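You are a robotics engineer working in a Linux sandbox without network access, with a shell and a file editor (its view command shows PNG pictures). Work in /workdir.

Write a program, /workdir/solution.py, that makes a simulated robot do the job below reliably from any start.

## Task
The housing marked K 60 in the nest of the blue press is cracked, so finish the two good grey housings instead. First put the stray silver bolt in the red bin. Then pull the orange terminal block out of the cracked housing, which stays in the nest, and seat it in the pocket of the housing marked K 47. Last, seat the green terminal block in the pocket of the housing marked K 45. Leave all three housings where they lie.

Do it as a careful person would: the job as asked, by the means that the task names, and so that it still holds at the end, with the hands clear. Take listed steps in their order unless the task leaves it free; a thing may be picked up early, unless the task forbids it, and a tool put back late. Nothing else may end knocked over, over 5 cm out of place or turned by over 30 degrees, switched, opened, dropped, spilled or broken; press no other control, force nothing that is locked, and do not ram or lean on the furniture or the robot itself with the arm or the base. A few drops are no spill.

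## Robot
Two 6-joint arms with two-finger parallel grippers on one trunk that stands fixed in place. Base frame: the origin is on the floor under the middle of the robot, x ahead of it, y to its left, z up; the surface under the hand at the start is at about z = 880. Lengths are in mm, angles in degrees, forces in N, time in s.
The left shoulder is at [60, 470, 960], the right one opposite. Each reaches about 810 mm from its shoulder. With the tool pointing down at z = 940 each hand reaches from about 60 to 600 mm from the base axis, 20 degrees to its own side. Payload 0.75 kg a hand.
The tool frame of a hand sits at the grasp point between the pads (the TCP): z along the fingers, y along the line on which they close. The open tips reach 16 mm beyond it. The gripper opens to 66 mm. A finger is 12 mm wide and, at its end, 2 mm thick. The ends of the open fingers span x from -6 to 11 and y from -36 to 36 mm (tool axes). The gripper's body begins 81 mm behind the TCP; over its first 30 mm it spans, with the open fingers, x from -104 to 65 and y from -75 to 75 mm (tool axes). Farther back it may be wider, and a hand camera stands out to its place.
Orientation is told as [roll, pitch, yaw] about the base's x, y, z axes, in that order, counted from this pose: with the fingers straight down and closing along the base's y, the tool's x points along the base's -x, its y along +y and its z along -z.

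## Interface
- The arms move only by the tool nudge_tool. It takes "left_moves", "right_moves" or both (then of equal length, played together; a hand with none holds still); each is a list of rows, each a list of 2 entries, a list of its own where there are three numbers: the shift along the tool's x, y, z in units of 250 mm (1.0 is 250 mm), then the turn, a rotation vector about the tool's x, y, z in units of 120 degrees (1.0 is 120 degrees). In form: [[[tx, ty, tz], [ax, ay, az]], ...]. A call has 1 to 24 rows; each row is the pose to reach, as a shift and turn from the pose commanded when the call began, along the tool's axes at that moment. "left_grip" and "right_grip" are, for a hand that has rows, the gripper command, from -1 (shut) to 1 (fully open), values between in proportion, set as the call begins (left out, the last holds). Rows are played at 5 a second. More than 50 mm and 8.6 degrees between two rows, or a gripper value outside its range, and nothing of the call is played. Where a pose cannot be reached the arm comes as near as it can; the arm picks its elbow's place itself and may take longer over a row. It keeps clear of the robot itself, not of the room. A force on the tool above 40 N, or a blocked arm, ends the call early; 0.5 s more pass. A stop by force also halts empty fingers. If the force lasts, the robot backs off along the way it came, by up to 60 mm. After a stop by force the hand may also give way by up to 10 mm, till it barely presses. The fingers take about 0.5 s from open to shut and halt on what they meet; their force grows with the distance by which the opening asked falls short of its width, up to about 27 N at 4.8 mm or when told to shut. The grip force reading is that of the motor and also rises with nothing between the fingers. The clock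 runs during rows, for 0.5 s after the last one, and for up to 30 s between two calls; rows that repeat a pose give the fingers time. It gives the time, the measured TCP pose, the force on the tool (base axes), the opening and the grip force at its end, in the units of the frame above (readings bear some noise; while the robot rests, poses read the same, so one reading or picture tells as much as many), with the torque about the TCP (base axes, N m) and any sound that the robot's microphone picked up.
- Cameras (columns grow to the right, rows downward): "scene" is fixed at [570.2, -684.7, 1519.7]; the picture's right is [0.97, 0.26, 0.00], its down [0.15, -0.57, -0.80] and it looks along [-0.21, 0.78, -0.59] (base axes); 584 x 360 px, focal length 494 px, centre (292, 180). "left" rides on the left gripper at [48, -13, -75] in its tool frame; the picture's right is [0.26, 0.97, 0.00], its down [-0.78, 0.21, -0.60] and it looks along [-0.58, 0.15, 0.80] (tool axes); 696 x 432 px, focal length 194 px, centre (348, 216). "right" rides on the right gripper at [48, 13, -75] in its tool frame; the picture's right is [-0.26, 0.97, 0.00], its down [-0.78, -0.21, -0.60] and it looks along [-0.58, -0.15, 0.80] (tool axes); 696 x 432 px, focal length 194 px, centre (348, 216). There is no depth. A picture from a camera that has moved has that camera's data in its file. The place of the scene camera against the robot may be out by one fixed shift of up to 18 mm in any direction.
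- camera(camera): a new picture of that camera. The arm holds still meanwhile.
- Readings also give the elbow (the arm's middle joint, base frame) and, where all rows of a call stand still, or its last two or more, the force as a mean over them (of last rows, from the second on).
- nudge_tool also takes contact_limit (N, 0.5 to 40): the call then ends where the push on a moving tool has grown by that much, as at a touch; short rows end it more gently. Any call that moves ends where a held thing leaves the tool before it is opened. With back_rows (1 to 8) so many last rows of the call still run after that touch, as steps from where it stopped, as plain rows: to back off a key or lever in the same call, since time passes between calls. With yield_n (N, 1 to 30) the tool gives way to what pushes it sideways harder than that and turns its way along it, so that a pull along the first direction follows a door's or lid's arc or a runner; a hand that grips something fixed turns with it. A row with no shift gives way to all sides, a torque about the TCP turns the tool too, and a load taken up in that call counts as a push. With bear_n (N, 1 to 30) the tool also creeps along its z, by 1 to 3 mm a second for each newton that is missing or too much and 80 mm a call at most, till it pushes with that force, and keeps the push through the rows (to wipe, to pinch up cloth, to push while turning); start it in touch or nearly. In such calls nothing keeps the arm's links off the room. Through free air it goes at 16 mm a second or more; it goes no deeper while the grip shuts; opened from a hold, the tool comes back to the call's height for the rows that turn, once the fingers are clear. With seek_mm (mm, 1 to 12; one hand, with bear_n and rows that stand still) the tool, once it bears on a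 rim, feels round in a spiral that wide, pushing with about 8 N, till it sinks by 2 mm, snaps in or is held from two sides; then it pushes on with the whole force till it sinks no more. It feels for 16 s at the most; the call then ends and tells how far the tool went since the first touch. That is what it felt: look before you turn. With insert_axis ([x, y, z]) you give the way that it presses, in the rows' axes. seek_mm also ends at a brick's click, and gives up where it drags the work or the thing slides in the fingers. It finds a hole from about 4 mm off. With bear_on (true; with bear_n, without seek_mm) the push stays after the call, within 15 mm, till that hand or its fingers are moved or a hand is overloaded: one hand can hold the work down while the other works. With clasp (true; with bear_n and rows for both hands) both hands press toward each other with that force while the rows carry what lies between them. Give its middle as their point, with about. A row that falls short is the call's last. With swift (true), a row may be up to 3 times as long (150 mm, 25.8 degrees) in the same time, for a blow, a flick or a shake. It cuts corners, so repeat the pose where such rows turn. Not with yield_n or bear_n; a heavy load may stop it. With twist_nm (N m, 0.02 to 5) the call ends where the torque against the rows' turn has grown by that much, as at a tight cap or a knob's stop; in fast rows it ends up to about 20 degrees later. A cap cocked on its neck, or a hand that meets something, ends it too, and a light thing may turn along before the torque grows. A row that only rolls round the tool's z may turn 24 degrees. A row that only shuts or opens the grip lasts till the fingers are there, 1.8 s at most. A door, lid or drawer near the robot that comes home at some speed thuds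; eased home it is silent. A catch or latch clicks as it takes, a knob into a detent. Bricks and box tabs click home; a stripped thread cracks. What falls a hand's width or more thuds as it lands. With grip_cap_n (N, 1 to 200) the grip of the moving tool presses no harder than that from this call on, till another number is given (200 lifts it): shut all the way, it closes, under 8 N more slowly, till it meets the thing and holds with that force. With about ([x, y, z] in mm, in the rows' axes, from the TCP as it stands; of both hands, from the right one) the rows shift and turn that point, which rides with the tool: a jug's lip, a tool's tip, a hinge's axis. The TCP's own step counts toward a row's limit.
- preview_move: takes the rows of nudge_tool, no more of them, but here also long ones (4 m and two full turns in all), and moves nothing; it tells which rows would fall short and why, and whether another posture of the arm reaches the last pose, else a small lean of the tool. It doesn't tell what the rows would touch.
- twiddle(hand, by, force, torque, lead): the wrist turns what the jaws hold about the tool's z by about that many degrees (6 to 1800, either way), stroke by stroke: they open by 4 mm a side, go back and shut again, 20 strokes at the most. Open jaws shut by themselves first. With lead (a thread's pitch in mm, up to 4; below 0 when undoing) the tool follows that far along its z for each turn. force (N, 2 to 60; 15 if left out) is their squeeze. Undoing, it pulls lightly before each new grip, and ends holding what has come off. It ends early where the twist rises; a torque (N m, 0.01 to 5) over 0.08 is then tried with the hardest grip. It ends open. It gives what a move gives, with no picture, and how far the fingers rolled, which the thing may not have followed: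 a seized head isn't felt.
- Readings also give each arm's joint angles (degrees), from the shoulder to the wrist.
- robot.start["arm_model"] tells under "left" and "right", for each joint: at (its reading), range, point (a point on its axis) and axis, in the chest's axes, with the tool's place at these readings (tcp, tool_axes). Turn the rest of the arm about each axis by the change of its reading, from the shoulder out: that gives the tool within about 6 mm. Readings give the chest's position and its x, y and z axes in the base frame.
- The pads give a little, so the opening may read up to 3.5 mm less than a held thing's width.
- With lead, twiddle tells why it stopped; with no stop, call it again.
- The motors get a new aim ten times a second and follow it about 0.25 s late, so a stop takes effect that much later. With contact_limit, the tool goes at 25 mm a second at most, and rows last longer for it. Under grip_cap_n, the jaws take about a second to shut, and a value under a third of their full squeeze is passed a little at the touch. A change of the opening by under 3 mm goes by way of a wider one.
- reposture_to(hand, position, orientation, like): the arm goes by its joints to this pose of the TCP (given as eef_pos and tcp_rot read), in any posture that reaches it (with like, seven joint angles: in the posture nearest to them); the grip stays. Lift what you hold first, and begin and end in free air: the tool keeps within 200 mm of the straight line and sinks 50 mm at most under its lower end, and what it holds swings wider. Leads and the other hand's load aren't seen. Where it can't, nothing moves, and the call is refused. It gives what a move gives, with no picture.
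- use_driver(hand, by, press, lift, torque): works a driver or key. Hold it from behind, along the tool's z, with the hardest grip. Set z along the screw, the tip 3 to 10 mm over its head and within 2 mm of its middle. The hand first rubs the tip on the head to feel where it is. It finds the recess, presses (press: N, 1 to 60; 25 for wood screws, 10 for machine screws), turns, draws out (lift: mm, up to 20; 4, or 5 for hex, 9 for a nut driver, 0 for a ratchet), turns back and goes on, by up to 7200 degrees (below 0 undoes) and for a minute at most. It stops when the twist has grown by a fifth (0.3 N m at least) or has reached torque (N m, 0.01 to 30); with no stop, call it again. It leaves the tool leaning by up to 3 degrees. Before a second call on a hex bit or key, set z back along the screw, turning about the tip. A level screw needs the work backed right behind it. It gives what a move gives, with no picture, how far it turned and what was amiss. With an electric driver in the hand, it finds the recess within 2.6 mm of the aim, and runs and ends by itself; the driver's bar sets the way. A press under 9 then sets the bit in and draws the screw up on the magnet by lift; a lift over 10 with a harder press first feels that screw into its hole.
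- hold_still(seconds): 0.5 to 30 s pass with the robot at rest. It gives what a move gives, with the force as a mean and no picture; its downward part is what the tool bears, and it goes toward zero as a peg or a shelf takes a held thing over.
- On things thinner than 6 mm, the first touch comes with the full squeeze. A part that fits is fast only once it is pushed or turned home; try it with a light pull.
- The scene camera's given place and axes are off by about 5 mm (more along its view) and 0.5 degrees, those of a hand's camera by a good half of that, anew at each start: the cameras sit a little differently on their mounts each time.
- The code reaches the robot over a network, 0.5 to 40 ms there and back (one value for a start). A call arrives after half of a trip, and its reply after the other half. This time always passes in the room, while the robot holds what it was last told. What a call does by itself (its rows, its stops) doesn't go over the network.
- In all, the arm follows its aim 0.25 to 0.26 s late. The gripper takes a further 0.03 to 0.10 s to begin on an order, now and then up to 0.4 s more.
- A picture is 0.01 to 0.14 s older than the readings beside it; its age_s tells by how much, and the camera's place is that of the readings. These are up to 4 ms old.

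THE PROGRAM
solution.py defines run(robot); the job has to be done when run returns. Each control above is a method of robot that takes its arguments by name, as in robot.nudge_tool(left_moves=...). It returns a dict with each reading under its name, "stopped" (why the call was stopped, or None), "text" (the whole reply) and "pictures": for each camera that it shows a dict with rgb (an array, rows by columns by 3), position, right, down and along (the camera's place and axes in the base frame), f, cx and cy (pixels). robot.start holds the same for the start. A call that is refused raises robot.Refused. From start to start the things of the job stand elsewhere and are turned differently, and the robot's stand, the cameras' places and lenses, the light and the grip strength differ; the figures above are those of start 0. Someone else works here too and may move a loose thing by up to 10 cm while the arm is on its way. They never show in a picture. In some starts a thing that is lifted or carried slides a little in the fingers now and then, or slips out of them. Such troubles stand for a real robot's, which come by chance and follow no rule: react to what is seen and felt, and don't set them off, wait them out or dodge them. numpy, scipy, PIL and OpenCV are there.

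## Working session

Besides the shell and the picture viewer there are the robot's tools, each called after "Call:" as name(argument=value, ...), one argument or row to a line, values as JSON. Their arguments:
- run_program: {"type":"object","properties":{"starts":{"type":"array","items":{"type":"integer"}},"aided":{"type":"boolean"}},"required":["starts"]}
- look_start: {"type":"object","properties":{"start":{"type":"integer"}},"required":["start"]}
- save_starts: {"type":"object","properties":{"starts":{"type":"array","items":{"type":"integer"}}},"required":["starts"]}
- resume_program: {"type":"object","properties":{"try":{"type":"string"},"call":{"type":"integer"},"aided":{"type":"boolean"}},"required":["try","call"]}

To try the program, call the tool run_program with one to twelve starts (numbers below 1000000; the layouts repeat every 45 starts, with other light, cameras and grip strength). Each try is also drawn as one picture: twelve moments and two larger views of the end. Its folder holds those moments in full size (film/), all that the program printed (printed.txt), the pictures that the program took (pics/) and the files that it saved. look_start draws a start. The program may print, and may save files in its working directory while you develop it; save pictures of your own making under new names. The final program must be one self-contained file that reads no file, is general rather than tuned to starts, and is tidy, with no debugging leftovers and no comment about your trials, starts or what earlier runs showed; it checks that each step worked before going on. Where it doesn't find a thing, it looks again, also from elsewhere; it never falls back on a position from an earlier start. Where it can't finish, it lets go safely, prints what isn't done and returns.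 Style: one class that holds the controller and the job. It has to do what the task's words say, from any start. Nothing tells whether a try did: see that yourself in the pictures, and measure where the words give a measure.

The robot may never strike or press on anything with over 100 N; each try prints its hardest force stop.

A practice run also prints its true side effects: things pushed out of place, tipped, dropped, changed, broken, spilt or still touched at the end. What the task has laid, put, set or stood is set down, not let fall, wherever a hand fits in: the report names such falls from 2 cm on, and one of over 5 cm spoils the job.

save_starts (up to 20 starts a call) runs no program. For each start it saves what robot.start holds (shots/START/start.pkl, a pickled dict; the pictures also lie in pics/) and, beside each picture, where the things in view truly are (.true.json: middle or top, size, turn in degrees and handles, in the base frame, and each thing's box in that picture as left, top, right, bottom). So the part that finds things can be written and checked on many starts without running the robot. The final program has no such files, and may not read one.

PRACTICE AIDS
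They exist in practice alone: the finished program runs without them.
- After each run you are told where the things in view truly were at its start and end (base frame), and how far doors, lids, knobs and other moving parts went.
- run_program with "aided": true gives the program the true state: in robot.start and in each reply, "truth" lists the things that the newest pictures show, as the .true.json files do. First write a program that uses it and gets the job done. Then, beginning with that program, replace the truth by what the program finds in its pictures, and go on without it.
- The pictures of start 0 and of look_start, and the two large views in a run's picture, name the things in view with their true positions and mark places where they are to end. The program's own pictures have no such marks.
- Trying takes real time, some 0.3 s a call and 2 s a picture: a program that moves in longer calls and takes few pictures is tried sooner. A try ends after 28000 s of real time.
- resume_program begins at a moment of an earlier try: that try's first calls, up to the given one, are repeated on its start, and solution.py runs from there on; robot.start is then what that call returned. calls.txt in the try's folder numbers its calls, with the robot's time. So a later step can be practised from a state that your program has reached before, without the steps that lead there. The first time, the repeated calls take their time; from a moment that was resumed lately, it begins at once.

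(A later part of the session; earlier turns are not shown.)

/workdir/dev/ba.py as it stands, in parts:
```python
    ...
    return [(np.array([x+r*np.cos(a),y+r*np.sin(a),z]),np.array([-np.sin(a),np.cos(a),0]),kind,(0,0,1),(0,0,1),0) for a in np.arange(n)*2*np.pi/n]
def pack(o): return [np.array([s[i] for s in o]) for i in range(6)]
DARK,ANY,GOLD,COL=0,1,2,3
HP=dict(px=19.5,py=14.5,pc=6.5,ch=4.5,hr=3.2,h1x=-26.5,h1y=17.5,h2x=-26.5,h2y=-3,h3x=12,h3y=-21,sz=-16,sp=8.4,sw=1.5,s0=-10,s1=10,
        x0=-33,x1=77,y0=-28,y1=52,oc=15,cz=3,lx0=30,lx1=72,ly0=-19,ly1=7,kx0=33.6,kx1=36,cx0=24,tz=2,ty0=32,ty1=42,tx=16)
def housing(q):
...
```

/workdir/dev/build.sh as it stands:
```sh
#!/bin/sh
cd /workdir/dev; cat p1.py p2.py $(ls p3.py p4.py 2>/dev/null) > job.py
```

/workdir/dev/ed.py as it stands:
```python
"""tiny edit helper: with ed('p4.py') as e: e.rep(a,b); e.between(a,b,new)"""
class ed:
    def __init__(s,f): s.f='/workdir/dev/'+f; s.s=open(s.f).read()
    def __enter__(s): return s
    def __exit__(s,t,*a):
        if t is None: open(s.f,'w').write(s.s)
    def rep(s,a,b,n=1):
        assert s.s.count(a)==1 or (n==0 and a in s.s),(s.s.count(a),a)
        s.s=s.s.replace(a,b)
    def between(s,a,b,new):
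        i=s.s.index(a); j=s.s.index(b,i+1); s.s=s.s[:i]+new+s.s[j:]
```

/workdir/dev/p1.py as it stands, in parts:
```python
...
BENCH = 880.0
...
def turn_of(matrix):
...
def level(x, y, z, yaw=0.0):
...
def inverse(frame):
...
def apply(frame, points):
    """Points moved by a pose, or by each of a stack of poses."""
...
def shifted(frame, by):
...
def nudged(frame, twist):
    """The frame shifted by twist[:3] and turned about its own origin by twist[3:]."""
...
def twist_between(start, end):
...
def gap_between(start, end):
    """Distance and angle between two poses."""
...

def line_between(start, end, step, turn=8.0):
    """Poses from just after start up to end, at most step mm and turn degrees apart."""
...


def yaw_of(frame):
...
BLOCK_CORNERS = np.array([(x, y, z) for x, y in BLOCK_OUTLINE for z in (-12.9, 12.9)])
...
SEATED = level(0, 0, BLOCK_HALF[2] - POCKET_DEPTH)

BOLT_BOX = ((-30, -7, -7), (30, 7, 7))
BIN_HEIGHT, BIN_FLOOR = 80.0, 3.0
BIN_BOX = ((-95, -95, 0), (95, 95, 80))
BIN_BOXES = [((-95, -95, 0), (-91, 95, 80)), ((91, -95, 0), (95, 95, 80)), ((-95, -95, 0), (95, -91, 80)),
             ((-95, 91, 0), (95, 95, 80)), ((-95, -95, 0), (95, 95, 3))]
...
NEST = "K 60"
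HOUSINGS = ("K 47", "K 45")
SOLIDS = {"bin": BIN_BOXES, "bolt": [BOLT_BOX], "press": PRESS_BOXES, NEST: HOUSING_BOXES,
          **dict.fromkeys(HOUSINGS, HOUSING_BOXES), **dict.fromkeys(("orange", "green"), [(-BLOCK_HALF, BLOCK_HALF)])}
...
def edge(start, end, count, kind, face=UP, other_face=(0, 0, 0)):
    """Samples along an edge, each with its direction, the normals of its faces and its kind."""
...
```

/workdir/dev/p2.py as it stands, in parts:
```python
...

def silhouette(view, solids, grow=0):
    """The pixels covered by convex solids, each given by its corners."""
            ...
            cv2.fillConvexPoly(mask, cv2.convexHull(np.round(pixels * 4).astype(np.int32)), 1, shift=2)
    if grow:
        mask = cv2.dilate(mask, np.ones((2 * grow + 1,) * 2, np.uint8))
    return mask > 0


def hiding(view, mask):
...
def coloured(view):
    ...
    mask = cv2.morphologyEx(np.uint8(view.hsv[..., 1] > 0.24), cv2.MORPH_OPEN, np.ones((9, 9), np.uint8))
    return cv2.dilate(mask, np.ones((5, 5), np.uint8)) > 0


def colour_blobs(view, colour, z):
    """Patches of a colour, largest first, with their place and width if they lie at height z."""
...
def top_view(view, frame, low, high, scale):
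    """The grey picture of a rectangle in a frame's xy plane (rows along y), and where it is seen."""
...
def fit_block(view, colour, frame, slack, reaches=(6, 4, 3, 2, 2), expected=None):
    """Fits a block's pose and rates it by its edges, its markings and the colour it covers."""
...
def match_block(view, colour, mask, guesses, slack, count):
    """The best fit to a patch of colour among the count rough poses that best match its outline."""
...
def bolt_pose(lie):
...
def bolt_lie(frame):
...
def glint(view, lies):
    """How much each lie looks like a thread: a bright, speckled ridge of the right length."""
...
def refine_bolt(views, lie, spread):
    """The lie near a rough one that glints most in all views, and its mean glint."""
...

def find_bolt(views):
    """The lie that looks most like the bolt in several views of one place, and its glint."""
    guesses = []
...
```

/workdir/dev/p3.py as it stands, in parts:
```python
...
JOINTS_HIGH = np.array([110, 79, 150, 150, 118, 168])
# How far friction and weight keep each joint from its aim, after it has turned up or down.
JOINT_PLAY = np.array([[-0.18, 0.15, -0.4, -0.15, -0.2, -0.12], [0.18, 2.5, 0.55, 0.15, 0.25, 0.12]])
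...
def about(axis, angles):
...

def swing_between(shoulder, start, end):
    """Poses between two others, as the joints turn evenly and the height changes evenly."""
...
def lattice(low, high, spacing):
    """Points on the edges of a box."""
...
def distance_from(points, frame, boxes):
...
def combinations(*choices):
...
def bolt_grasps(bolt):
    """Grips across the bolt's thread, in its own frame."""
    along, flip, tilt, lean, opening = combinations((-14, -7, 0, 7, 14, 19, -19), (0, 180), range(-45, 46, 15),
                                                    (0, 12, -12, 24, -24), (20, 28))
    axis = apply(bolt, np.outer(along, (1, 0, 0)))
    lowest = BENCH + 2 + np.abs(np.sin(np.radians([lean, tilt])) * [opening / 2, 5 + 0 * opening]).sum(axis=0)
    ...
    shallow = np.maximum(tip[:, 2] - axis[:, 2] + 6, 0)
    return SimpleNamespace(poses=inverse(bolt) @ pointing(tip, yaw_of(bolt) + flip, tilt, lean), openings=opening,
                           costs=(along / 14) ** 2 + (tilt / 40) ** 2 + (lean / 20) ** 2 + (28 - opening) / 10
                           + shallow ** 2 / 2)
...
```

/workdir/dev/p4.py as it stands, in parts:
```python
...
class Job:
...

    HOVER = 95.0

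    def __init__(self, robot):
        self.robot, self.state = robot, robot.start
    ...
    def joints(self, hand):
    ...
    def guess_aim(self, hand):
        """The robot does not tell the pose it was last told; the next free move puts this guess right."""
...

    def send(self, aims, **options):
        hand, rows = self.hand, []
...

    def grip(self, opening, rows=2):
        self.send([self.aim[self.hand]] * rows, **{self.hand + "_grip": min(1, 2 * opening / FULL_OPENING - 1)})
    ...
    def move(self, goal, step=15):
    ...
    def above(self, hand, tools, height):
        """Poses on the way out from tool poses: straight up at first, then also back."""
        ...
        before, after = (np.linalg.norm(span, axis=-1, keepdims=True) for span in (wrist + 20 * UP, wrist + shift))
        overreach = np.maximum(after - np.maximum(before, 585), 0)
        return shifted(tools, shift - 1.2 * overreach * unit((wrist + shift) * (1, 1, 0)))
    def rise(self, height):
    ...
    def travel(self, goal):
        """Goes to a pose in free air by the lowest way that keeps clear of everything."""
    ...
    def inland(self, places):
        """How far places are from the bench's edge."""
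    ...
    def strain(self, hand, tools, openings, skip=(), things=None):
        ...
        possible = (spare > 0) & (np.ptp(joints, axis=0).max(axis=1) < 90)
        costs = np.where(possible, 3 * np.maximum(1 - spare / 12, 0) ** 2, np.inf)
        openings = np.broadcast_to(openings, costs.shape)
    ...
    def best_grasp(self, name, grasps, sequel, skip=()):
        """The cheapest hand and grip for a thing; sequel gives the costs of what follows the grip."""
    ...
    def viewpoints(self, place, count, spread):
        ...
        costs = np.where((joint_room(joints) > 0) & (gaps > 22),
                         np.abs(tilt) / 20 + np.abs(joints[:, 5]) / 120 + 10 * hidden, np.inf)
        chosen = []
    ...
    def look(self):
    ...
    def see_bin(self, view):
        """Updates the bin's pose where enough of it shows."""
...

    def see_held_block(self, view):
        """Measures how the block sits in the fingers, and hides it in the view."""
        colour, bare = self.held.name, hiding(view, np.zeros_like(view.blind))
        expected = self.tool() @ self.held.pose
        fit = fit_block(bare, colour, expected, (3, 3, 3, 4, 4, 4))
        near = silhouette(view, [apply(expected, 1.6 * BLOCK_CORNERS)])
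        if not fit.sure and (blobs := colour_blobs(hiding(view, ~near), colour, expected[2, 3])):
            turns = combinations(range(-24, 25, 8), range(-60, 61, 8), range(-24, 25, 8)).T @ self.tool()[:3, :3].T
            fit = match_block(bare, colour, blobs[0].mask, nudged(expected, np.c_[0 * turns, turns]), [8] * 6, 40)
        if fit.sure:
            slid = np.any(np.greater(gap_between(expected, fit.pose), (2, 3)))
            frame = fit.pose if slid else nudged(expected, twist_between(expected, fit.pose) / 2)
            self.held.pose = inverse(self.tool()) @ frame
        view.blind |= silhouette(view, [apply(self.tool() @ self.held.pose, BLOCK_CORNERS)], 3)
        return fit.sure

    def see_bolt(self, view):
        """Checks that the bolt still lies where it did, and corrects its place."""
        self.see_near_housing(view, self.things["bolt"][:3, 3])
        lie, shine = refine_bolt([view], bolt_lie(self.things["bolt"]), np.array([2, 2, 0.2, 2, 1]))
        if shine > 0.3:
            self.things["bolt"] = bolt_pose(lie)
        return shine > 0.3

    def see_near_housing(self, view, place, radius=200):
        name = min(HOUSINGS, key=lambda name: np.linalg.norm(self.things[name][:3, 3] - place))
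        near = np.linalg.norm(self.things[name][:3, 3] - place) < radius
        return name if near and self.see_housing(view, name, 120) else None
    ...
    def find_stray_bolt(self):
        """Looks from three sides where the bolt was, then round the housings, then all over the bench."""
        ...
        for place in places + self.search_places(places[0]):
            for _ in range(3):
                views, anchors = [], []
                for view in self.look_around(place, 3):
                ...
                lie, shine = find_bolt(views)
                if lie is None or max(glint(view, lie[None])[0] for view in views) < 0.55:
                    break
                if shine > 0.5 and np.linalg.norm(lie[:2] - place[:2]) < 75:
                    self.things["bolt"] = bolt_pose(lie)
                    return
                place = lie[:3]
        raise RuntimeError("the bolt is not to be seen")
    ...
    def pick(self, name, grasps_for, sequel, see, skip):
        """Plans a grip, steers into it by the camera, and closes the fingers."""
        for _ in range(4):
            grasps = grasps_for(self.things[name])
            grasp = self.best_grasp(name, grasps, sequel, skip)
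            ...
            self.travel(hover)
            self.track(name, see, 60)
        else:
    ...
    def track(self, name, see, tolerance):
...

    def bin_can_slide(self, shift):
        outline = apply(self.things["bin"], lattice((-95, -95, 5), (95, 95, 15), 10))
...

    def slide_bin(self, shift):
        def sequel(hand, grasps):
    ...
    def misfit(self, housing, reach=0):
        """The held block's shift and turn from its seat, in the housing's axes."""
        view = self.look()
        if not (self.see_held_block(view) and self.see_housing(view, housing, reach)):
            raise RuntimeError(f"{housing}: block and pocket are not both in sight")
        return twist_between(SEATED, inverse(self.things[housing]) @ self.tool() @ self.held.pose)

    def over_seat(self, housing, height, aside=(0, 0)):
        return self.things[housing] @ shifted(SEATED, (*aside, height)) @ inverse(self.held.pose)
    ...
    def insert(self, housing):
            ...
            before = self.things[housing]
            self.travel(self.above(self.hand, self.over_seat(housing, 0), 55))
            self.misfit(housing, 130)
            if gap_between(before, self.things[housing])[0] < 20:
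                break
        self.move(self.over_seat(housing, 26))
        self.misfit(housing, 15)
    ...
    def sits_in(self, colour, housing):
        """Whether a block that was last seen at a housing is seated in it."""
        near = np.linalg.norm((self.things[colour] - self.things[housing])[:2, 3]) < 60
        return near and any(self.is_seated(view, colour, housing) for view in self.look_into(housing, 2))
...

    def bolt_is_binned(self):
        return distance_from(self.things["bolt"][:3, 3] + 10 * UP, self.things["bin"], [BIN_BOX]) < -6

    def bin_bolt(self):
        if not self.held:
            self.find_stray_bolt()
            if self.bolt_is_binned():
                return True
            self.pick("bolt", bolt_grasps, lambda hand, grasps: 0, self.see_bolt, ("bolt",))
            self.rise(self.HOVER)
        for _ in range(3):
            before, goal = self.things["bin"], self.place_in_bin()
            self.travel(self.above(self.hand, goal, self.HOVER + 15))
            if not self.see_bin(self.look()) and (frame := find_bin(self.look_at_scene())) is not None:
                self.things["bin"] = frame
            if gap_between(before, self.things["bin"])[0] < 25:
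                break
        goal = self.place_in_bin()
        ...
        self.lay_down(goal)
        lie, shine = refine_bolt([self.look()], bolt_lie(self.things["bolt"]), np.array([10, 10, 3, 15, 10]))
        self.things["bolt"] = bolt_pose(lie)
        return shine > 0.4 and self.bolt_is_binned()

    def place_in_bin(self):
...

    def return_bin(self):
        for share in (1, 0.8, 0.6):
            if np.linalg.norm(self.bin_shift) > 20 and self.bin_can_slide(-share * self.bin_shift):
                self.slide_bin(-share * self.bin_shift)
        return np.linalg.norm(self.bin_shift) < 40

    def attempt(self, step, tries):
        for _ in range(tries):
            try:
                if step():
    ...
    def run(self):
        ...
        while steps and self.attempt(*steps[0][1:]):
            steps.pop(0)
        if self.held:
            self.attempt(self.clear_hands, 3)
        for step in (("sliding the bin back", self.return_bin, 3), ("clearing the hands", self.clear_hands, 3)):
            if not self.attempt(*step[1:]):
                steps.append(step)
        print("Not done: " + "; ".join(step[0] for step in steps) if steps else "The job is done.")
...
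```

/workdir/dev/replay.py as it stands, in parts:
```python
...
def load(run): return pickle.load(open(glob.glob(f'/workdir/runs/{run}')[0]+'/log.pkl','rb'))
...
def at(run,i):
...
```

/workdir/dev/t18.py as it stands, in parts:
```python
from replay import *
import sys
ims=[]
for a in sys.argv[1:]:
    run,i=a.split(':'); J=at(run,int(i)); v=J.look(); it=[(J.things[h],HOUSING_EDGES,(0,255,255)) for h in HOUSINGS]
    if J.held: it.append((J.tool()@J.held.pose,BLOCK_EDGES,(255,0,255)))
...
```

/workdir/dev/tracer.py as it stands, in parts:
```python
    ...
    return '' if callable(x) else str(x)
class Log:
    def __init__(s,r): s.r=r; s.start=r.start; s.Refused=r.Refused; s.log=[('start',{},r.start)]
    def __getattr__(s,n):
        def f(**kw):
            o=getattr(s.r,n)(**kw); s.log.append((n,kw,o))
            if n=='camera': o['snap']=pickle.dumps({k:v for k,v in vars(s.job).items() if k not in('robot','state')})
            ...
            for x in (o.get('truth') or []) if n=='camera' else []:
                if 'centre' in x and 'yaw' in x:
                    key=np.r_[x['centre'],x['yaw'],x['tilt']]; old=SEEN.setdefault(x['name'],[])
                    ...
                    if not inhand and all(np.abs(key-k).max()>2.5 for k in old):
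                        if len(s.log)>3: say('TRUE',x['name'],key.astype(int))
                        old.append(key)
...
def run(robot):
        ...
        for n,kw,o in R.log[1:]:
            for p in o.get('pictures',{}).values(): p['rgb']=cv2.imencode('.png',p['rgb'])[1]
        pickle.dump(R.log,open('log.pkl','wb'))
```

```bash
cd /workdir/dev; python3 - <<'EOF'
from ed import ed
with ed('p1.py') as e:
    e.rep('BOLT_BOX = (','BOLT_LENGTH = 58.0\nBOLT_BOX = (')
with ed('p2.py') as e:
    e.rep('''def find_bolt(views):
''','''def find_standing_bolt(views, place, reach):
    """The lie near a place that looks most like the bright end of a bolt on its head, and its glint."""
    radius = np.hypot(*np.mgrid[-8:9, -8:9])
    arc = np.triu(np.float32(np.abs(radius - 7) < 1))
    arc *= arc[::-1]
    low, gleams = place[:2] - reach, []
    for view in views:
        grey, seen = top_view(view, level(0, 0, BENCH + BOLT_LENGTH), low, low + 2 * reach + 0.5, 1.0)
        shade = np.log(grey + 30)
        around = np.sort([cv2.filter2D(shade, -1, np.rot90(arc, k) / arc.sum()) for k in range(4)], axis=0)[2]
        gleams.append((cv2.erode(shade, np.uint8(radius < 3.1)) - around) * cv2.erode(np.uint8(seen), np.uint8(radius < 5)))
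    gleam = np.min(gleams, axis=0)
    row, column = np.unravel_index(gleam.argmax(), gleam.shape)
    return np.r_[low + (column, row), BENCH + BOLT_LENGTH - 25, 0, 90], np.tanh(gleam.max() / 0.22)


def find_bolt(views):
''')
with ed('p3.py') as e:
    e.rep('''# How far friction and weight''','''# With a straighter elbow, the arm reads its own friction as a large force and may stop for it.
STRETCHED, EASY_REACH = 36.0, 576.0
# How far friction and weight''')
    e.rep('''def swing_between(''','''def stretch_costs(joints):
    return (np.maximum(STRETCHED - joints[..., 2], 0) / 9) ** 2


def swing_between(''')
    e.rep('''    along, flip, tilt, lean, opening = combinations((-14, -7, 0, 7, 14, 19, -19), (0, 180), range(-45, 46, 15),
                                                    (0, 12, -12, 24, -24), (20, 28))
''','''    turns = range(0, 360, 45 if bolt[2, 0] > 0.95 else 180)
    along, turn, tilt, lean, opening = combinations(range(-15, 16, 5), turns, range(-45, 46, 15),
                                                    (0, 12, -12, 24, -24), (20, 28))
''')
    e.rep('yaw_of(bolt) + flip','yaw_of(bolt) + turn')
    e.rep('(along / 14) ** 2','((along + 8 * bolt[2, 0]) / 14) ** 2')
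with ed('p4.py') as e:
    e.between('    def send(','    def grip(','''    def send(self, aims, retries=3, **options):
        """Plays poses. It goes on after a stop only where a stretched arm has misread its friction."""
        hand, rows = self.hand, []
        for aim in aims:
            rows += list(line_between(rows[-1] if rows else self.aim[hand], aim, 30 if self.held else 48, 8.4))
        while rows:
            steps = inverse(self.aim[hand]) @ rows[:24]
            moves = [[(step[:3, 3] / 250).tolist(), (turn_of(step[:3, :3]) / 120).tolist()] for step in steps]
            self.state = self.robot.nudge_tool(**{hand + "_moves": moves}, **options)
            stopped, push = self.state["stopped"], self.state[hand + "_contact_force"]
            self.aim[hand] = self.aim[hand] @ steps[-1]
            if stopped:
                self.state = self.robot.hold_still(seconds=1.0)
                self.guess_aim(hand)
            self.check_hold()
            if not stopped:
                rows = rows[24:]
            elif retries and self.joints(hand)[2] < STRETCHED and push[2] < 15:
                retries -= 1
                rows = rows[np.argmin([sum(gap_between(self.aim[hand], row)) for row in rows[:24]]):]
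            else:
                raise RuntimeError(stopped)

    def check_hold(self):
        if self.held and self.opening() < 0.4 * self.held.width - 2:
            name, self.held = self.held.name, None
            self.things[name] = level(*self.tool()[:2, 3], BENCH + 10)
            raise RuntimeError(f"{name}: slipped out of the fingers")

''')
    e.rep('np.maximum(before, 585)','np.maximum(before, EASY_REACH)')
    e.rep('3 * np.maximum(1 - spare / 12, 0) ** 2, np.inf)','3 * np.maximum(1 - spare / 12, 0) ** 2 + stretch_costs(joints[1]), np.inf)')
    e.rep('/ 120 + 10 * hidden,','/ 120 + 2 * stretch_costs(joints) + 10 * hidden,')
    e.between('    def see_held_block(','    def see_bolt(','''    def see_held_block(self, view):
        """Measures how the block sits in the fingers, and hides it in the view."""
        colour, expected = self.held.name, self.tool() @ self.held.pose
        solid = apply(expected, BLOCK_CORNERS)
        rims = [self.things[name][2, 3] for name in (NEST, *HOUSINGS) if level_gap(self.things[name], expected) < 8]
        proud = np.maximum(solid, (-np.inf, -np.inf, max(rims, default=0) + 1.5))
        bare = hiding(view, grown(silhouette(view, [solid]) & ~silhouette(view, [proud]), 3))
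        fit = fit_block(bare, colour, expected, (3, 3, 3, 4, 4, 4))
        fit = fit_block(bare, colour, fit.pose, (3, 3, 3, 4, 4, 4))
        near = silhouette(view, [apply(expected, 1.6 * BLOCK_CORNERS)])
        if fit.score < 1.7 and (blobs := colour_blobs(hiding(view, ~near), colour, expected[2, 3])):
            turns = combinations(range(-24, 25, 8), range(-60, 61, 8), range(-24, 25, 8)).T @ self.tool()[:3, :3].T
            other = match_block(bare, colour, blobs[0].mask, nudged(expected, np.c_[0 * turns, turns]), [8] * 6, 40)
            fit = other if other.marks > 6 and other.score > fit.score + 0.1 else fit
        seen = fit.share > 0.45 and fit.cover > 0.8 and fit.marks > 4
        if seen:
            slid = np.any(np.greater(gap_between(expected, fit.pose), (2, 3)))
            frame = fit.pose if slid else nudged(expected, twist_between(expected, fit.pose) / 2)
            self.held.pose = inverse(self.tool()) @ frame
        view.blind |= silhouette(view, [apply(self.tool() @ self.held.pose, BLOCK_CORNERS)], 3)
        return seen

''')
    e.between('    def see_bolt(','    def see_near_housing(','''    def see_bolt(self, view):
        """Checks that the bolt still lies where it did, unless the fingers hide it, and corrects its place."""
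        lie = bolt_lie(self.things["bolt"])
        self.see_near_housing(view, lie[:3])
        lie, shine = (find_standing_bolt([view], lie[:3], 12) if lie[4] > 80 else
                      refine_bolt([view], lie, np.array([2, 2, 0.2, 1, 1])))
        if shine > 0.3:
            self.things["bolt"] = bolt_pose(lie)
        return shine > 0.3 or gap_between(self.tool(), self.things["bolt"])[0] < 45

''')
    e.rep('''                if lie is None or max(glint(view, lie[None])[0] for view in views) < 0.55:
                    break
                if shine > 0.5 and np.linalg.norm(lie[:2] - place[:2]) < 75:
                    self.things["bolt"] = bolt_pose(lie)
                    return
''','''                if shine < 0.5 and len(views) > 1 and (standing := find_standing_bolt(views, place, 130))[1] > 0.5:
                    return bolt_pose(standing[0])
                if lie is None or max(glint(view, lie[None])[0] for view in views) < 0.55:
                    break
                if shine > 0.5 and np.linalg.norm(lie[:2] - place[:2]) < 75:
                    return bolt_pose(lie)
''')
    e.rep('''            self.find_stray_bolt()
''','''            self.things["bolt"] = self.find_stray_bolt()
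''')
    e.rep('''        lie, shine = refine_bolt([self.look()], bolt_lie(self.things["bolt"]), np.array([10, 10, 3, 15, 10]))
        self.things["bolt"] = bolt_pose(lie)
        return shine > 0.4 and self.bolt_is_binned()
''','''        view = self.look()
        lie, shine = refine_bolt([view], bolt_lie(self.things["bolt"]), np.array([10, 10, 3, 15, 10]))
        if shine > 0.4:
            self.things["bolt"] = bolt_pose(lie)
        return (self.see_bin(view) or shine > 0.4) and self.bolt_is_binned()
''')
    e.rep('self.track(name, see, 60)','self.track(name, see, 30 if name == "bin" else 60)')
    e.rep('''        for _ in range(4):
            grasps = grasps_for''','''        for _ in range(5):
            grasps = grasps_for''')
    e.between('    def bin_can_slide(','    def slide_bin(','''    def free_slides(self, shifts):
        """Those shifts by which the bin can slide without nearing another thing or the bench's edge."""
        frame = self.things["bin"]
        free = self.inland(frame[:3, 3] + shifts) >= min(70, self.inland(frame[:3, 3]))
        for name in self.things.keys() - {"bin"}:
            points = apply(self.things[name], np.vstack([lattice(*box, 20) for box in SOLIDS[name]]))
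            points = points[points[:, 2] < BENCH + BIN_HEIGHT]
            if len(points) and not self.is_binned(name):
                gaps = distance_from(points - np.linspace(0, shifts, 8)[:, :, None], frame, [BIN_SHADOW]).min(axis=2)
                free &= gaps.min(axis=0) >= np.minimum(18, gaps[0] - 1.5)
        return shifts[free]

    def make_room(self, name, grasp, hindered_cost, skip):
        """Slides the bin out of the way of a grip, if that helps."""
        tool = (self.things[name] @ grasp.pose)[None]
        free_cost = self.strain(grasp.hand, tool, grasp.opening, (*skip, "bin"))[0]
        heading, distance = combinations(range(0, 360, 15), (25, 45, 65, 90))
        options = []
        for shift in self.free_slides(about("z", heading)[:, :, 0] * distance[:, None]):
            things = {**self.things, "bin": shifted(self.things["bin"], shift)}
            strain = self.strain(grasp.hand, tool, grasp.opening, skip, things)[0] - free_cost
            options.append((grasp.cost + 2 * strain + np.linalg.norm([shift, self.bin_shift + shift]) / 85, shift))
        cost, shift = min(options, key=lambda option: option[0], default=(np.inf, None))
        helps = cost < hindered_cost and not self.is_binned(name)
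        if helps:
            self.slide_bin(shift)
        return helps

''')
    e.between('    def bolt_is_binned(','    def bin_bolt(','''    def is_binned(self, name):
        return distance_from(self.things[name][:3, 3], self.things["bin"], [BIN_SHADOW]) < -6

''')
    e.rep('self.bolt_is_binned()','self.is_binned("bolt")',0)
    e.between('    def return_bin(','    def attempt(','''    def return_bin(self):
        shifts = self.free_slides(combinations(range(-30, 31, 6), range(-30, 31, 6), [0]).T - self.bin_shift)
        left_over = np.linalg.norm(self.bin_shift + shifts, axis=1)
        if len(shifts) and left_over.min() < np.linalg.norm(self.bin_shift) - 15:
            self.slide_bin(shifts[left_over.argmin()])
        return np.linalg.norm(self.bin_shift) < 40

''')
    e.rep('''        return twist_between(SEATED, inverse(self.things[housing]) @ self.tool() @ self.held.pose)
''','''        misfit = twist_between(SEATED, inverse(self.things[housing]) @ self.tool() @ self.held.pose)
        if level_gap(before, self.things[housing]) > 20 or np.linalg.norm(misfit[3:]) > 12:
            raise RuntimeError(f"{housing}: the pocket has moved, or the block has turned in the fingers")
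        return misfit
''')
    e.rep('''        view = self.look()
        if not (self.see_held_block(view) and''','''        before, view = self.things[housing], self.look()
        if not (self.see_held_block(view) and''')
    e.between('''        for _ in range(3):
            before = self.things[housing]''','        self.move(self.over_seat(housing, 26))','''        self.travel(self.above(self.hand, self.over_seat(housing, 0), 55))
        self.misfit(housing, 130)
''')
    e.rep('near = np.linalg.norm((self.things[colour] - self.things[housing])[:2, 3]) < 60','near = level_gap(self.things[colour], self.things[housing]) < 60')
    e.rep('''        for _ in range(tries):
            try:''','''        """Takes a step up again and again till it has worked, or its tries or its time are spent."""
        deadline = self.state["time_s"] + self.PATIENCE
        while tries and self.state["time_s"] < deadline:
            tries -= 1
            try:''')
    e.rep('''    HOVER = 95.0
''','''    HOVER = 95.0
    PATIENCE = 500.0
''')
    e.rep('''            steps.pop(0)
        if self.held:
            self.attempt(self.clear_hands, 3)
''','''            steps.pop(0)
            if len(steps) == 1:
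                self.attempt(self.return_bin, 3)
        if self.held:
            self.attempt(self.clear_hands, 3)
''')
with ed('p1.py') as e:
    e.rep('''def line_between(''','''def level_gap(start, end):
    return np.linalg.norm((end - start)[:2, 3])


def line_between(''')
    e.rep('BIN_BOXES = [','BIN_SHADOW = ((-95, -95, -999), (95, 95, 999))\nBIN_BOXES = [')
with ed('p2.py') as e:
    e.rep('''    if grow:
        mask = cv2.dilate(mask, np.ones((2 * grow + 1,) * 2, np.uint8))
    return mask > 0
''','''    return grown(mask, grow)
''')
    e.rep('''def silhouette(''','''def grown(mask, by):
    return cv2.dilate(np.uint8(mask), np.ones((2 * by + 1,) * 2, np.uint8)) > 0


def silhouette(''')
    e.rep('return cv2.dilate(mask, np.ones((5, 5), np.uint8)) > 0','return grown(mask, 2)')
EOF
sh build.sh
cat > t21.py <<'EOF'
from replay import *
ims=[]
for run in ('019_start0','019_start12','019_start9'):
    for i in cams(run,20,70):
        J=at(run,i)
        if J.held and J.held.name=='bolt':
            v=J.look(); ims.append(draw(v,[(J.tool(),J.load(),(0,255,255))],(200,60,500,330),1,run)); break
save(ims,3)
J=at('019_start0',185); print({k:f[:3,3].round() for k,f in J.things.items()})
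h,d=combinations(range(0,360,45),(25,65)); print(J.free_slides(about('z',h)[:,:,0]*d[:,None]).round())
vs=[]
for i in (38,40,43):
    J=at('019_start21',i); v=J.look(); J.see_near_housing(v,J.tool()[:3,3]); vs.append(v)
lie,s=find_standing_bolt(vs,J.tool()[:3,3],130); print(lie,s); J.things['bolt']=bolt_pose(lie); print(bolt_lie(J.things['bolt']),J.see_bolt(v))
g=J.best_grasp('bolt',bolt_grasps(J.things['bolt']),lambda h,g:0,('bolt',)); print(g.cost,J.things['bolt']@g.pose)
EOF
python3 t21.py
```

```text
{'press': array([661., -35., 930.]), 'K 60': array([661., -35., 930.]), 'green': array([618.,  78., 893.]), 'K 45': array([274., 162., 900.]), 'K 47': array([ 424., -213.,  900.]), 'bolt': array([465.,  72., 908.]), 'bin': array([450., 114., 880.]), 'orange': array([ 425., -213.,  902.])}
[[ 25.   0.   0.]
 [ 18.  18.   0.]
 [ -0. -25.   0.]
 [ -0. -65.   0.]
 [ 18. -18.   0.]]
[ 412.22 -166.05  913.      0.     90.  ] 0.9933075
[ 412.22 -166.05  913.      0.     90.  ] True
-0.15860841654161562 [[  -0.     -1.      0.    413.22]
 [  -0.97    0.      0.26 -168.3 ]
 [  -0.26    0.     -0.97  916.23]
 [   0.      0.      0.      1.  ]]
```

View /workdir/view/a.png

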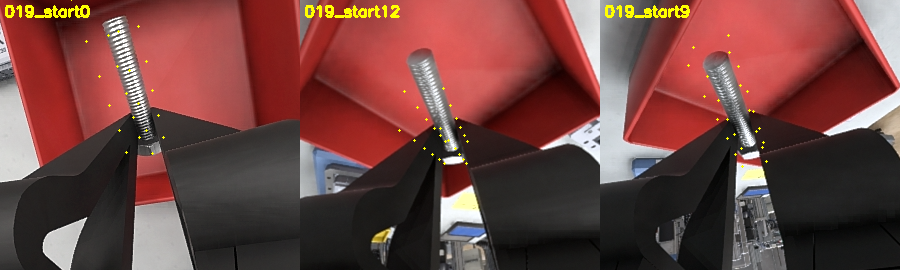

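```bash
cd /workdir/dev; python3 - <<'EOF'
from ed import ed
with ed('p4.py') as e:
    e.between('    def bin_bolt(','        for _ in range(3):\n            before, goal','''    def bin_bolt(self):
        if not self.held:
            self.things["bolt"] = self.find_stray_bolt()
            if not self.is_binned("bolt"):
                self.pick("bolt", bolt_grasps, lambda hand, grasps: 0, self.see_bolt, ("bolt",))
                self.rise(self.HOVER)
        if self.held:
            self.lay_bolt_in_bin()
        if self.is_binned("bolt"):
            del self.things["bolt"]
        return "bolt" not in self.things

    def lay_bolt_in_bin(self):
''')
    e.rep('''        return (self.see_bin(view) or shine > 0.4) and self.is_binned("bolt")
''','''        if not self.see_bin(view) and shine <= 0.4:
            raise RuntimeError("neither the bolt nor the bin is in sight")
''')
with ed('tracer.py') as e:
    e.rep('''            for p in o.get('pictures',{}).values(): p['rgb']=cv2.imencode('.png',p['rgb'])[1]
''','''            pack(o)
''')
    e.rep('''            o=getattr(s.r,n)(**kw);''','''            if len(s.log)>1: pack(s.log[-1][2])
            o=getattr(s.r,n)(**kw);''')
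    e.rep('class Log:','''def pack(o):
    for p in o.get('pictures',{}).values():
        if p['rgb'].ndim==3: p['rgb']=cv2.imencode('.png',p['rgb'])[1]
class Log:''')
    e.rep("if len(s.log)>3: say(","if len(old) or x['name'] in ('bolt',): say(")
    e.rep("if 'centre' in x and 'yaw' in x:","if 'centre' in x and 'yaw' in x and x['name']!='cap screw':")
EOF
sh build.sh; python3 -c "import tracer"
cat > sm <<'EOF'
#!/bin/sh
# sm RUN : outline of a run
grep "TRUE\|XX\|!!\|> s[el][ti]\|> p[ui]\|> ins\|cpu\|Error" /workdir/runs/$1/trace.txt | sed 's/  */ /g' | cut -c1-90
EOF
chmod +x sm
```

```text
(no output)
```

Call:
run_program(
  starts=[21,4,23,1,28,18],
  aided=true,
)

```text
start 21: the program ran to its end; ended at 235 s after 176 calls; force stops 0; side effects: none; picture: runs/020_start21/film.png
truly, at the start (base frame, mm): bolt middle [421.0, -171.0, 904.0], turned -102.0 degrees; red reject bin middle [431.0, -47.0, 920.0], turned 171.0 degrees; terminal block middle [658.0, -28.0, 931.0], turned -90.0 degrees; K 47 pocket top [418.0, -209.0, 888.0], turned -90.0 degrees; terminal block middle [533.0, 127.0, 893.0], turned 17.0 degrees; K 45 pocket top [512.0, 253.0, 888.0], turned 41.0 degrees; switch housing middle [430.0, -231.0, 892.0], turned -90.0 degrees; switch housing middle [521.0, 277.0, 892.0], turned 41.0 degrees; press ram middle [684.0, -77.0, 1074.0], slid to -0.0 (shut -1.0, open 52.0); press lever middle [679.0, -32.0, 1196.0], turned to -0.0 degrees (shut 0.0, open 70.0)
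truly, at the end (base frame, mm): bolt middle [433.0, -33.0, 893.0], turned -100.0 degrees; red reject bin middle [430.0, -48.0, 920.0], turned 171.0 degrees; terminal block middle [419.0, -211.0, 901.0], turned -89.0 degrees; K 47 pocket top [418.0, -211.0, 888.0], turned -89.0 degrees; terminal block middle [510.0, 254.0, 901.0], turned 38.0 degrees; K 45 pocket top [509.0, 253.0, 888.0], turned 40.0 degrees; test fixture clamp middle [638.0, -513.0, 1064.0], turned to 0.0 degrees (shut 90.0, open 0.0); switch housing middle [430.0, -232.0, 892.0], turned -89.0 degrees; switch housing middle [518.0, 276.0, 892.0], turned 40.0 degrees; test fixture tilting table middle [693.0, -487.0, 1010.0], turned to 0.0 degrees (shut 0.0, open 65.0)
truly, parts that move: press ram slides from -1 (shut) to 52 (open) mm: -0 at the start, -0 to -0 on the way, -0 at the end; press lever turns from 0 (shut) to 70 (open) degrees: -0 at the start, -0 to -0 on the way, -0 at the end; test fixture tilting table turns from 0 (shut) to 65 (open) degrees: 0 at the start, 0 to 0 on the way, 0 at the end; marking die slides from 0 (shut) to 11 (open) mm: -0 at the start, -0 to -0 on the way, -0 at the end; test fixture clamp turns from 90 (shut) to 0 (open) degrees: 0 at the start, 0 to 0 on the way, 0 at the end
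The job is done.

start 4: the program ran to its end; ended at 256 s after 190 calls; force stops 0; side effects: none; picture: runs/020_start4/film.png
truly, at the start (base frame, mm): bolt middle [424.0, -160.0, 899.0], turned -118.0 degrees; red reject bin middle [450.0, 2.0, 920.0], turned 90.0 degrees; terminal block middle [658.0, -28.0, 931.0], turned -90.0 degrees; K 47 pocket top [418.0, -209.0, 888.0], turned -90.0 degrees; terminal block middle [588.0, 98.0, 893.0], turned -173.0 degrees; K 45 pocket top [282.0, 237.0, 888.0], turned -63.0 degrees; switch housing middle [303.0, 223.0, 892.0], turned -63.0 degrees; switch housing middle [430.0, -231.0, 892.0], turned -90.0 degrees; press ram middle [684.0, -77.0, 1074.0], slid to -0.0 (shut -1.0, open 52.0); press lever middle [679.0, -32.0, 1196.0], turned to -0.0 degrees (shut 0.0, open 70.0)
truly, at the end (base frame, mm): bolt middle [451.0, -3.0, 892.0], turned -118.0 degrees; red reject bin middle [451.0, 1.0, 920.0], turned 89.0 degrees; terminal block middle [658.0, -28.0, 931.0], turned -90.0 degrees; K 47 pocket top [418.0, -209.0, 888.0], turned -90.0 degrees; terminal block middle [588.0, 98.0, 893.0], turned -173.0 degrees; K 45 pocket top [282.0, 237.0, 888.0], turned -63.0 degrees; test fixture clamp middle [638.0, -513.0, 1064.0], turned to 0.0 degrees (shut 90.0, open 0.0); switch housing middle [303.0, 223.0, 892.0], turned -63.0 degrees; switch housing middle [430.0, -231.0, 892.0], turned -90.0 degrees; test fixture tilting table middle [693.0, -487.0, 1010.0], turned to 0.0 degrees (shut 0.0, open 65.0)
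truly, parts that move: press ram slides from -1 (shut) to 52 (open) mm: -0 at the start, -0 to -0 on the way, -0 at the end; press lever turns from 0 (shut) to 70 (open) degrees: -0 at the start, -0 to -0 on the way, -0 at the end; test fixture clamp turns from 90 (shut) to 0 (open) degrees: 0 at the start, 0 to 0 on the way, 0 at the end; test fixture tilting table turns from 0 (shut) to 65 (open) degrees: 0 at the start, 0 to 0 on the way, 0 at the end; marking die slides from 0 (shut) to 11 (open) mm: -0 at the start, -0 to -0 on the way, -0 at the end
Setback: orange: not where it was
Setback: orange: not where it was
Setback: orange: not where it was
Setback: orange: not where it was
Setback: orange: not where it was
Setback: orange: not where it was
Setback: orange: not where it was
Setback: orange: not where it was
Not done: pulling the orange block out of K 60; seating the orange block in K 47; seating the green block in K 45

start 23: the program ran to its end; ended at 251 s after 206 calls; force stops 0; side effects: none; picture: runs/020_start23/film.png
truly, at the start (base frame, mm): bolt middle [424.0, -160.0, 899.0], turned -118.0 degrees; red reject bin middle [453.0, -29.0, 920.0], turned -113.0 degrees; terminal block middle [658.0, -28.0, 931.0], turned -90.0 degrees; K 47 pocket top [418.0, -209.0, 888.0], turned -90.0 degrees; terminal block middle [482.0, 142.0, 893.0], turned 49.0 degrees; K 45 pocket top [339.0, 272.0, 888.0], turned -82.0 degrees; switch housing middle [354.0, 252.0, 892.0], turned -82.0 degrees; switch housing middle [430.0, -231.0, 892.0], turned -90.0 degrees; press lever middle [679.0, -32.0, 1196.0], turned to -0.0 degrees (shut 0.0, open 70.0); press ram middle [684.0, -77.0, 1074.0], slid to -0.0 (shut -1.0,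 open 52.0)
truly, at the end (base frame, mm): bolt middle [448.0, -32.0, 892.0], turned -140.0 degrees; red reject bin middle [453.0, -30.0, 920.0], turned -113.0 degrees; terminal block middle [419.0, -208.0, 901.0], turned -89.0 degrees; K 47 pocket top [419.0, -208.0, 888.0], turned -90.0 degrees; terminal block middle [339.0, 272.0, 901.0], turned -82.0 degrees; K 45 pocket top [339.0, 273.0, 888.0], turned -82.0 degrees; switch housing middle [354.0, 253.0, 892.0], turned -82.0 degrees; test fixture clamp middle [638.0, -513.0, 1064.0], turned to 0.0 degrees (shut 90.0, open 0.0); switch housing middle [431.0, -230.0, 892.0], turned -90.0 degrees; test fixture tilting table middle [693.0, -487.0, 1010.0], turned to 0.0 degrees (shut 0.0, open 65.0)
truly, parts that move: press lever turns from 0 (shut) to 70 (open) degrees: -0 at the start, -0 to -0 on the way, -0 at the end; press ram slides from -1 (shut) to 52 (open) mm: -0 at the start, -0 to -0 on the way, -0 at the end; test fixture clamp turns from 90 (shut) to 0 (open) degrees: 0 at the start, 0 to 0 on the way, 0 at the end; test fixture tilting table turns from 0 (shut) to 65 (open) degrees: 0 at the start, 0 to 0 on the way, 0 at the end; marking die slides from 0 (shut) to 11 (open) mm: -0 at the start, -0 to -0 on the way, -0 at the end; test fixture clamp spindle slides from 0 (shut) to 8 (open) mm: 0 at the start, 0 to 0 on the way, 0 at the end
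Setback: bin: not where it was
The job is done.

start 1: the program ran to its end; ended at 248 s after 188 calls; force stops 0; side effects: none; picture: runs/020_start1/film.png
truly, at the start (base frame, mm): bolt middle [424.0, -260.0, 899.0], turned -118.0 degrees; red reject bin middle [331.0, -65.0, 920.0], turned 131.0 degrees; terminal block middle [658.0, -128.0, 931.0], turned -90.0 degrees; K 47 pocket top [418.0, -309.0, 888.0], turned -90.0 degrees; terminal block middle [642.0, 45.0, 893.0], turned -56.0 degrees; K 45 pocket top [486.0, 170.0, 888.0], turned 10.0 degrees; switch housing middle [430.0, -331.0, 892.0], turned -90.0 degrees; switch housing middle [506.0, 186.0, 892.0], turned 10.0 degrees; press lever middle [679.0, -132.0, 1196.0], turned to -0.0 degrees (shut 0.0, open 70.0); press ram middle [684.0, -177.0, 1074.0], slid to -0.0 (shut -1.0, open 52.0); cracked housing middle [670.0, -150.0, 922.0], turned -90.0 degrees
truly, at the end (base frame, mm): bolt middle [333.0, -74.0, 892.0], turned -76.0 degrees; red reject bin middle [331.0, -65.0, 920.0], turned 131.0 degrees; terminal block middle [420.0, -309.0, 901.0], turned -90.0 degrees; K 47 pocket top [419.0, -309.0, 888.0], turned -90.0 degrees; terminal block middle [485.0, 170.0, 901.0], turned 9.0 degrees; K 45 pocket top [486.0, 170.0, 888.0], turned 9.0 degrees; switch housing middle [431.0, -331.0, 892.0], turned -90.0 degrees; test fixture clamp middle [638.0, -613.0, 1064.0], turned to 0.0 degrees (shut 90.0, open 0.0); test fixture tilting table middle [693.0, -587.0, 1010.0], turned to 0.0 degrees (shut 0.0, open 65.0); switch housing middle [505.0, 186.0, 892.0], turned 9.0 degrees
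truly, parts that move: press lever turns from 0 (shut) to 70 (open) degrees: -0 at the start, -0 to -0 on the way, -0 at the end; press ram slides from -1 (shut) to 52 (open) mm: -0 at the start, -0 to -0 on the way, -0 at the end; test fixture clamp turns from 90 (shut) to 0 (open) degrees: 0 at the start, 0 to 0 on the way, 0 at the end; test fixture tilting table turns from 0 (shut) to 65 (open) degrees: 0 at the start, 0 to 0 on the way, 0 at the end; marking die slides from 0 (shut) to 11 (open) mm: -0 at the start, -0 to -0 on the way, -0 at the end; test fixture clamp pad slides from 0 (shut) to 3 (open) mm: -0 at the start, -0 to -0 on the way, -0 at the end
Setback: K 47: block and pocket are not both in sight
The job is done.

start 28: the program ran to its end; ended at 202 s after 145 calls; force stops 0; side effects: none; picture: runs/020_start28/film.png
truly, at the start (base frame, mm): bolt middle [424.0, -210.0, 899.0], turned -118.0 degrees; red reject bin middle [323.0, -80.0, 920.0], turned -92.0 degrees; terminal block middle [658.0, -78.0, 931.0], turned -90.0 degrees; K 47 pocket top [418.0, -259.0, 888.0], turned -90.0 degrees; terminal block middle [602.0, 263.0, 893.0], turned -27.0 degrees; K 45 pocket top [542.0, 118.0, 888.0], turned -39.0 degrees; switch housing middle [430.0, -281.0, 892.0], turned -90.0 degrees; switch housing middle [567.0, 114.0, 892.0], turned -39.0 degrees; press ram middle [684.0, -127.0, 1074.0], slid to -0.0 (shut -1.0, open 52.0); press lever middle [679.0, -82.0, 1196.0], turned to -0.0 degrees (shut 0.0, open 70.0)
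truly, at the end (base frame, mm): bolt middle [319.0, -90.0, 892.0], turned -119.0 degrees; red reject bin middle [323.0, -80.0, 920.0], turned -92.0 degrees; terminal block middle [420.0, -259.0, 901.0], turned -90.0 degrees; K 47 pocket top [419.0, -259.0, 888.0], turned -90.0 degrees; terminal block middle [541.0, 116.0, 901.0], turned -39.0 degrees; K 45 pocket top [540.0, 116.0, 888.0], turned -38.0 degrees; switch housing middle [431.0, -281.0, 892.0], turned -90.0 degrees; test fixture clamp middle [638.0, -563.0, 1064.0], turned to 0.0 degrees (shut 90.0, open 0.0); test fixture tilting table middle [693.0, -537.0, 1010.0], turned to 0.0 degrees (shut 0.0, open 65.0)
truly, parts that move: press ram slides from -1 (shut) to 52 (open) mm: -0 at the start, -0 to -0 on the way, -0 at the end; press lever turns from 0 (shut) to 70 (open) degrees: -0 at the start, -0 to -0 on the way, -0 at the end; test fixture clamp turns from 90 (shut) to 0 (open) degrees: 0 at the start, 0 to 0 on the way, 0 at the end; test fixture tilting table turns from 0 (shut) to 65 (open) degrees: 0 at the start, 0 to 0 on the way, 0 at the end; marking die slides from 0 (shut) to 11 (open) mm: -0 at the start, -0 to -0 on the way, -0 at the end; test fixture clamp spindle slides from 0 (shut) to 8 (open) mm: 0 at the start, 0 to 0 on the way, 0 at the end
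The job is done.

start 18: the program ran to its end; ended at 266 s after 186 calls; force stops 0; side effects: none; picture: runs/020_start18/film.png
truly, at the start (base frame, mm): bolt middle [424.0, -160.0, 899.0], turned -118.0 degrees; red reject bin middle [436.0, 79.0, 920.0], turned 18.0 degrees; terminal block middle [658.0, -28.0, 931.0], turned -90.0 degrees; K 47 pocket top [418.0, -209.0, 888.0], turned -90.0 degrees; terminal block middle [624.0, 118.0, 893.0], turned 61.0 degrees; K 45 pocket top [386.0, 303.0, 888.0], turned -145.0 degrees; switch housing middle [375.0, 281.0, 892.0], turned -145.0 degrees; switch housing middle [430.0, -231.0, 892.0], turned -90.0 degrees; press lever middle [679.0, -32.0, 1196.0], turned to -0.0 degrees (shut 0.0, open 70.0); press ram middle [684.0, -77.0, 1074.0], slid to -0.0 (shut -1.0, open 52.0)
truly, at the end (base frame, mm): bolt middle [467.0, 52.0, 892.0], turned 22.0 degrees; red reject bin middle [436.0, 80.0, 920.0], turned 19.0 degrees; terminal block middle [658.0, -28.0, 931.0], turned -90.0 degrees; K 47 pocket top [418.0, -209.0, 888.0], turned -90.0 degrees; terminal block middle [624.0, 118.0, 893.0], turned 61.0 degrees; K 45 pocket top [386.0, 303.0, 888.0], turned -145.0 degrees; switch housing middle [375.0, 281.0, 892.0], turned -145.0 degrees; test fixture clamp middle [638.0, -513.0, 1064.0], turned to 0.0 degrees (shut 90.0, open 0.0); switch housing middle [430.0, -231.0, 892.0], turned -90.0 degrees; test fixture tilting table middle [693.0, -487.0, 1010.0], turned to 0.0 degrees (shut 0.0, open 65.0)
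truly, parts that move: press lever turns from 0 (shut) to 70 (open) degrees: -0 at the start, -0 to -0 on the way, -0 at the end; press ram slides from -1 (shut) to 52 (open) mm: -0 at the start, -0 to -0 on the way, -0 at the end; test fixture clamp turns from 90 (shut) to 0 (open) degrees: 0 at the start, 0 to 0 on the way, 0 at the end; test fixture tilting table turns from 0 (shut) to 65 (open) degrees: 0 at the start, 0 to 0 on the way, 0 at the end; marking die slides from 0 (shut) to 11 (open) mm: -0 at the start, -0 to -0 on the way, -0 at the end
Setback: orange: not where it was
Setback: orange: not where it was
Setback: orange: not where it was
Setback: orange: not where it was
Setback: orange: not where it was
Setback: orange: not where it was
Setback: orange: not where it was
Setback: orange: not where it was
Not done: pulling the orange block out of K 60; seating the orange block in K 47; seating the green block in K 45
```

```bash
cd /workdir; for r in 020_start4 020_start18; do a=$(grep -m1 "> pull_orange" runs/$r/trace.txt | awk '{print $1}'); b=$(grep -m1 "XX track" runs/$r/trace.txt | awk '{print $1}'); dev/tr $r $a $b | cut -c1-140| tail -16; grep "XX track" runs/$r/trace.txt | awk '{print $1}' | paste -sd' '; done; grep -B3 "XX" runs/020_start1/trace.txt runs/020_start23/trace.txt -h | sed 's/  */ /g' | cut -c1-130
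```

```text
 72 move <402 -320 936.2 y-1 t127> 6 err [-1. 2.3 2. ] q [ 39 3 130 -86 28 -61]
 73 see_held_block True [-7.5 0. 23. 95.4 95.6 46.5] [0.84 93 27]
 73 see_housing False <416 -320 899.5 y-91 t0> [0.61 41 7]
 73 XX misfit K 47: block and pocket are not both in sight
--
136 > pick bin () t=172
136 best_grasp bin () -> {hand=right pose=<-93 3 76.0 y-90 t180> opening=40.00 cost=-0.29}
137 travel <333 -62 1036.0 y-24 t180> err [-1.9 0.6 1.6] q [ 56 39 43 -2 98 -103]
138 XX pick bin: not where it was
```

```bash
cd /workdir; for r in 020_start4 020_start18; do a=$(grep -m1 "> pull_orange" runs/$r/trace.txt | awk '{print $1}'); b=$(grep -m1 "XX pick" runs/$r/trace.txt | awk '{print $1}'); dev/tr $r $a $b | cut -c1-140| tail -14; grep "XX pick" runs/$r/trace.txt | awk '{print $1}' | paste -sd' '; done; cd dev; sed -i 's/it=\[(J.things\[h\],HOUSING_EDGES,(0,255,255)) for h in HOUSINGS\]/it=[(J.things[h],HOUSING_EDGES,(0,255,255)) for h in HOUSINGS if level_gap(J.things[h],J.tool())<150]+[(J.things[NEST],np.vstack([NEST_EDGES,SEATED_EDGES]),(0,255,0))]/' t18.py; python3 t18.py $(for r in 020_start4 020_start18; do grep -m2 "XX pick" ../runs/$r/trace.txt | awk -v r=$r '{print r":"$1}'; done) 020_start1:73 020_start23:138
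```

```text
 67 make_room orange {hand=right pose=<1 -14 17.4 y-86 t110> opening=52.33 cost=9.24} inf (orange,K 60) -> True
 67 best_grasp orange (orange,K 60) -> {hand=right pose=<1 -14 17.4 y-86 t110> opening=52.33 cost=9.33}
 68 travel <593 -26 1028.2 y-177 t110> err [-0.2 2.2 -3.7] q [ 51 57 40 -69 46 82]
 69 see_nest True <647 -22 930.5 y-90 t0> [0.24 65 -9]
 69 best_grasp orange (orange,K 60) -> {hand=right pose=<1 -14 17.4 y-86 t110> opening=52.33 cost=8.76}
 71 move <614 -24 998.8 y-176 t110> 15 err [-1.6 2.2 1.2] q [ 50 61 36 -70 43 83]
 72 see_nest True <646 -22 930.2 y-90 t0> [0.47 141 17]
 73 move <632 -24 973.5 y-176 t110> 15 err [-0.4 1.5 -0.7] q [ 48 67 30 -69 42 82]
 74 see_nest True <648 -22 929.9 y-90 t0> [0.59 116 12]
 75 move <634 -23 958.2 y-176 t110> 15 err [-0.6 1.5 0.3] q [ 48 68 30 -71 42 84]
 76 see_nest True <647 -22 929.9 y-90 t0> [0.46 62 3]
 77 move <633 -23 948.2 y-176 t110> 5 err [-0.1 0.1 0.1] q [ 48 69 31 -72 42 86]
 78 see_nest False <647 -22 929.9 y-90 t0> [0.56 39 4]
 78 XX pick orange: not where it was
78 92 104 116 128 142 156 168
 69 make_room orange {hand=right pose=<1 -14 17.4 y-86 t110> opening=52.33 cost=9.53} 17.58 (orange,K 60) -> True
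 69 best_grasp orange (orange,K 60) -> {hand=right pose=<1 -14 17.4 y-86 t110> opening=52.33 cost=9.91}
 69 > park t=108
 70 travel <313 470 1126.0 y180 t180> err [-0.5 -0.5 2. ] q [-1 -8 86 0 99 -1]
 72 travel <603 -28 1027.9 y-175 t109> err [ 0.3 4. -6.1] q [ 50 57 40 -69 45 80]
 73 see_nest True <658 -24 930.6 y-91 t0> [0.33 97 8]
 73 best_grasp orange (orange,K 60) -> {hand=right pose=<1 -15 16.3 y-86 t105> opening=52.33 cost=10.51}
 75 move <624 -26 997.9 y-176 t105> 15 err [ 1.4 1.7 -6. ] q [ 49 65 33 -77 47 87]
 76 see_nest True <660 -24 930.0 y-91 t0> [0.69 168 43]
 77 move <645 -25 972.2 y-176 t105> 15 err [ 0.5 2.6 -8.5] q [ 48 71 26 -76 45 84]
 78 see_nest True <660 -24 930.0 y-91 t0> [0.54 73 1]
 79 move <645 -24 957.1 y-177 t105> 15 err [ -2.6 2.7 -10.3] q [ 48 72 29 -79 45 89]
 80 see_nest False <660 -24 930.0 y-91 t0> [0.43 29 3]
 80 XX pick orange: not where it was
80 92 104 114 126 138 150 164
```

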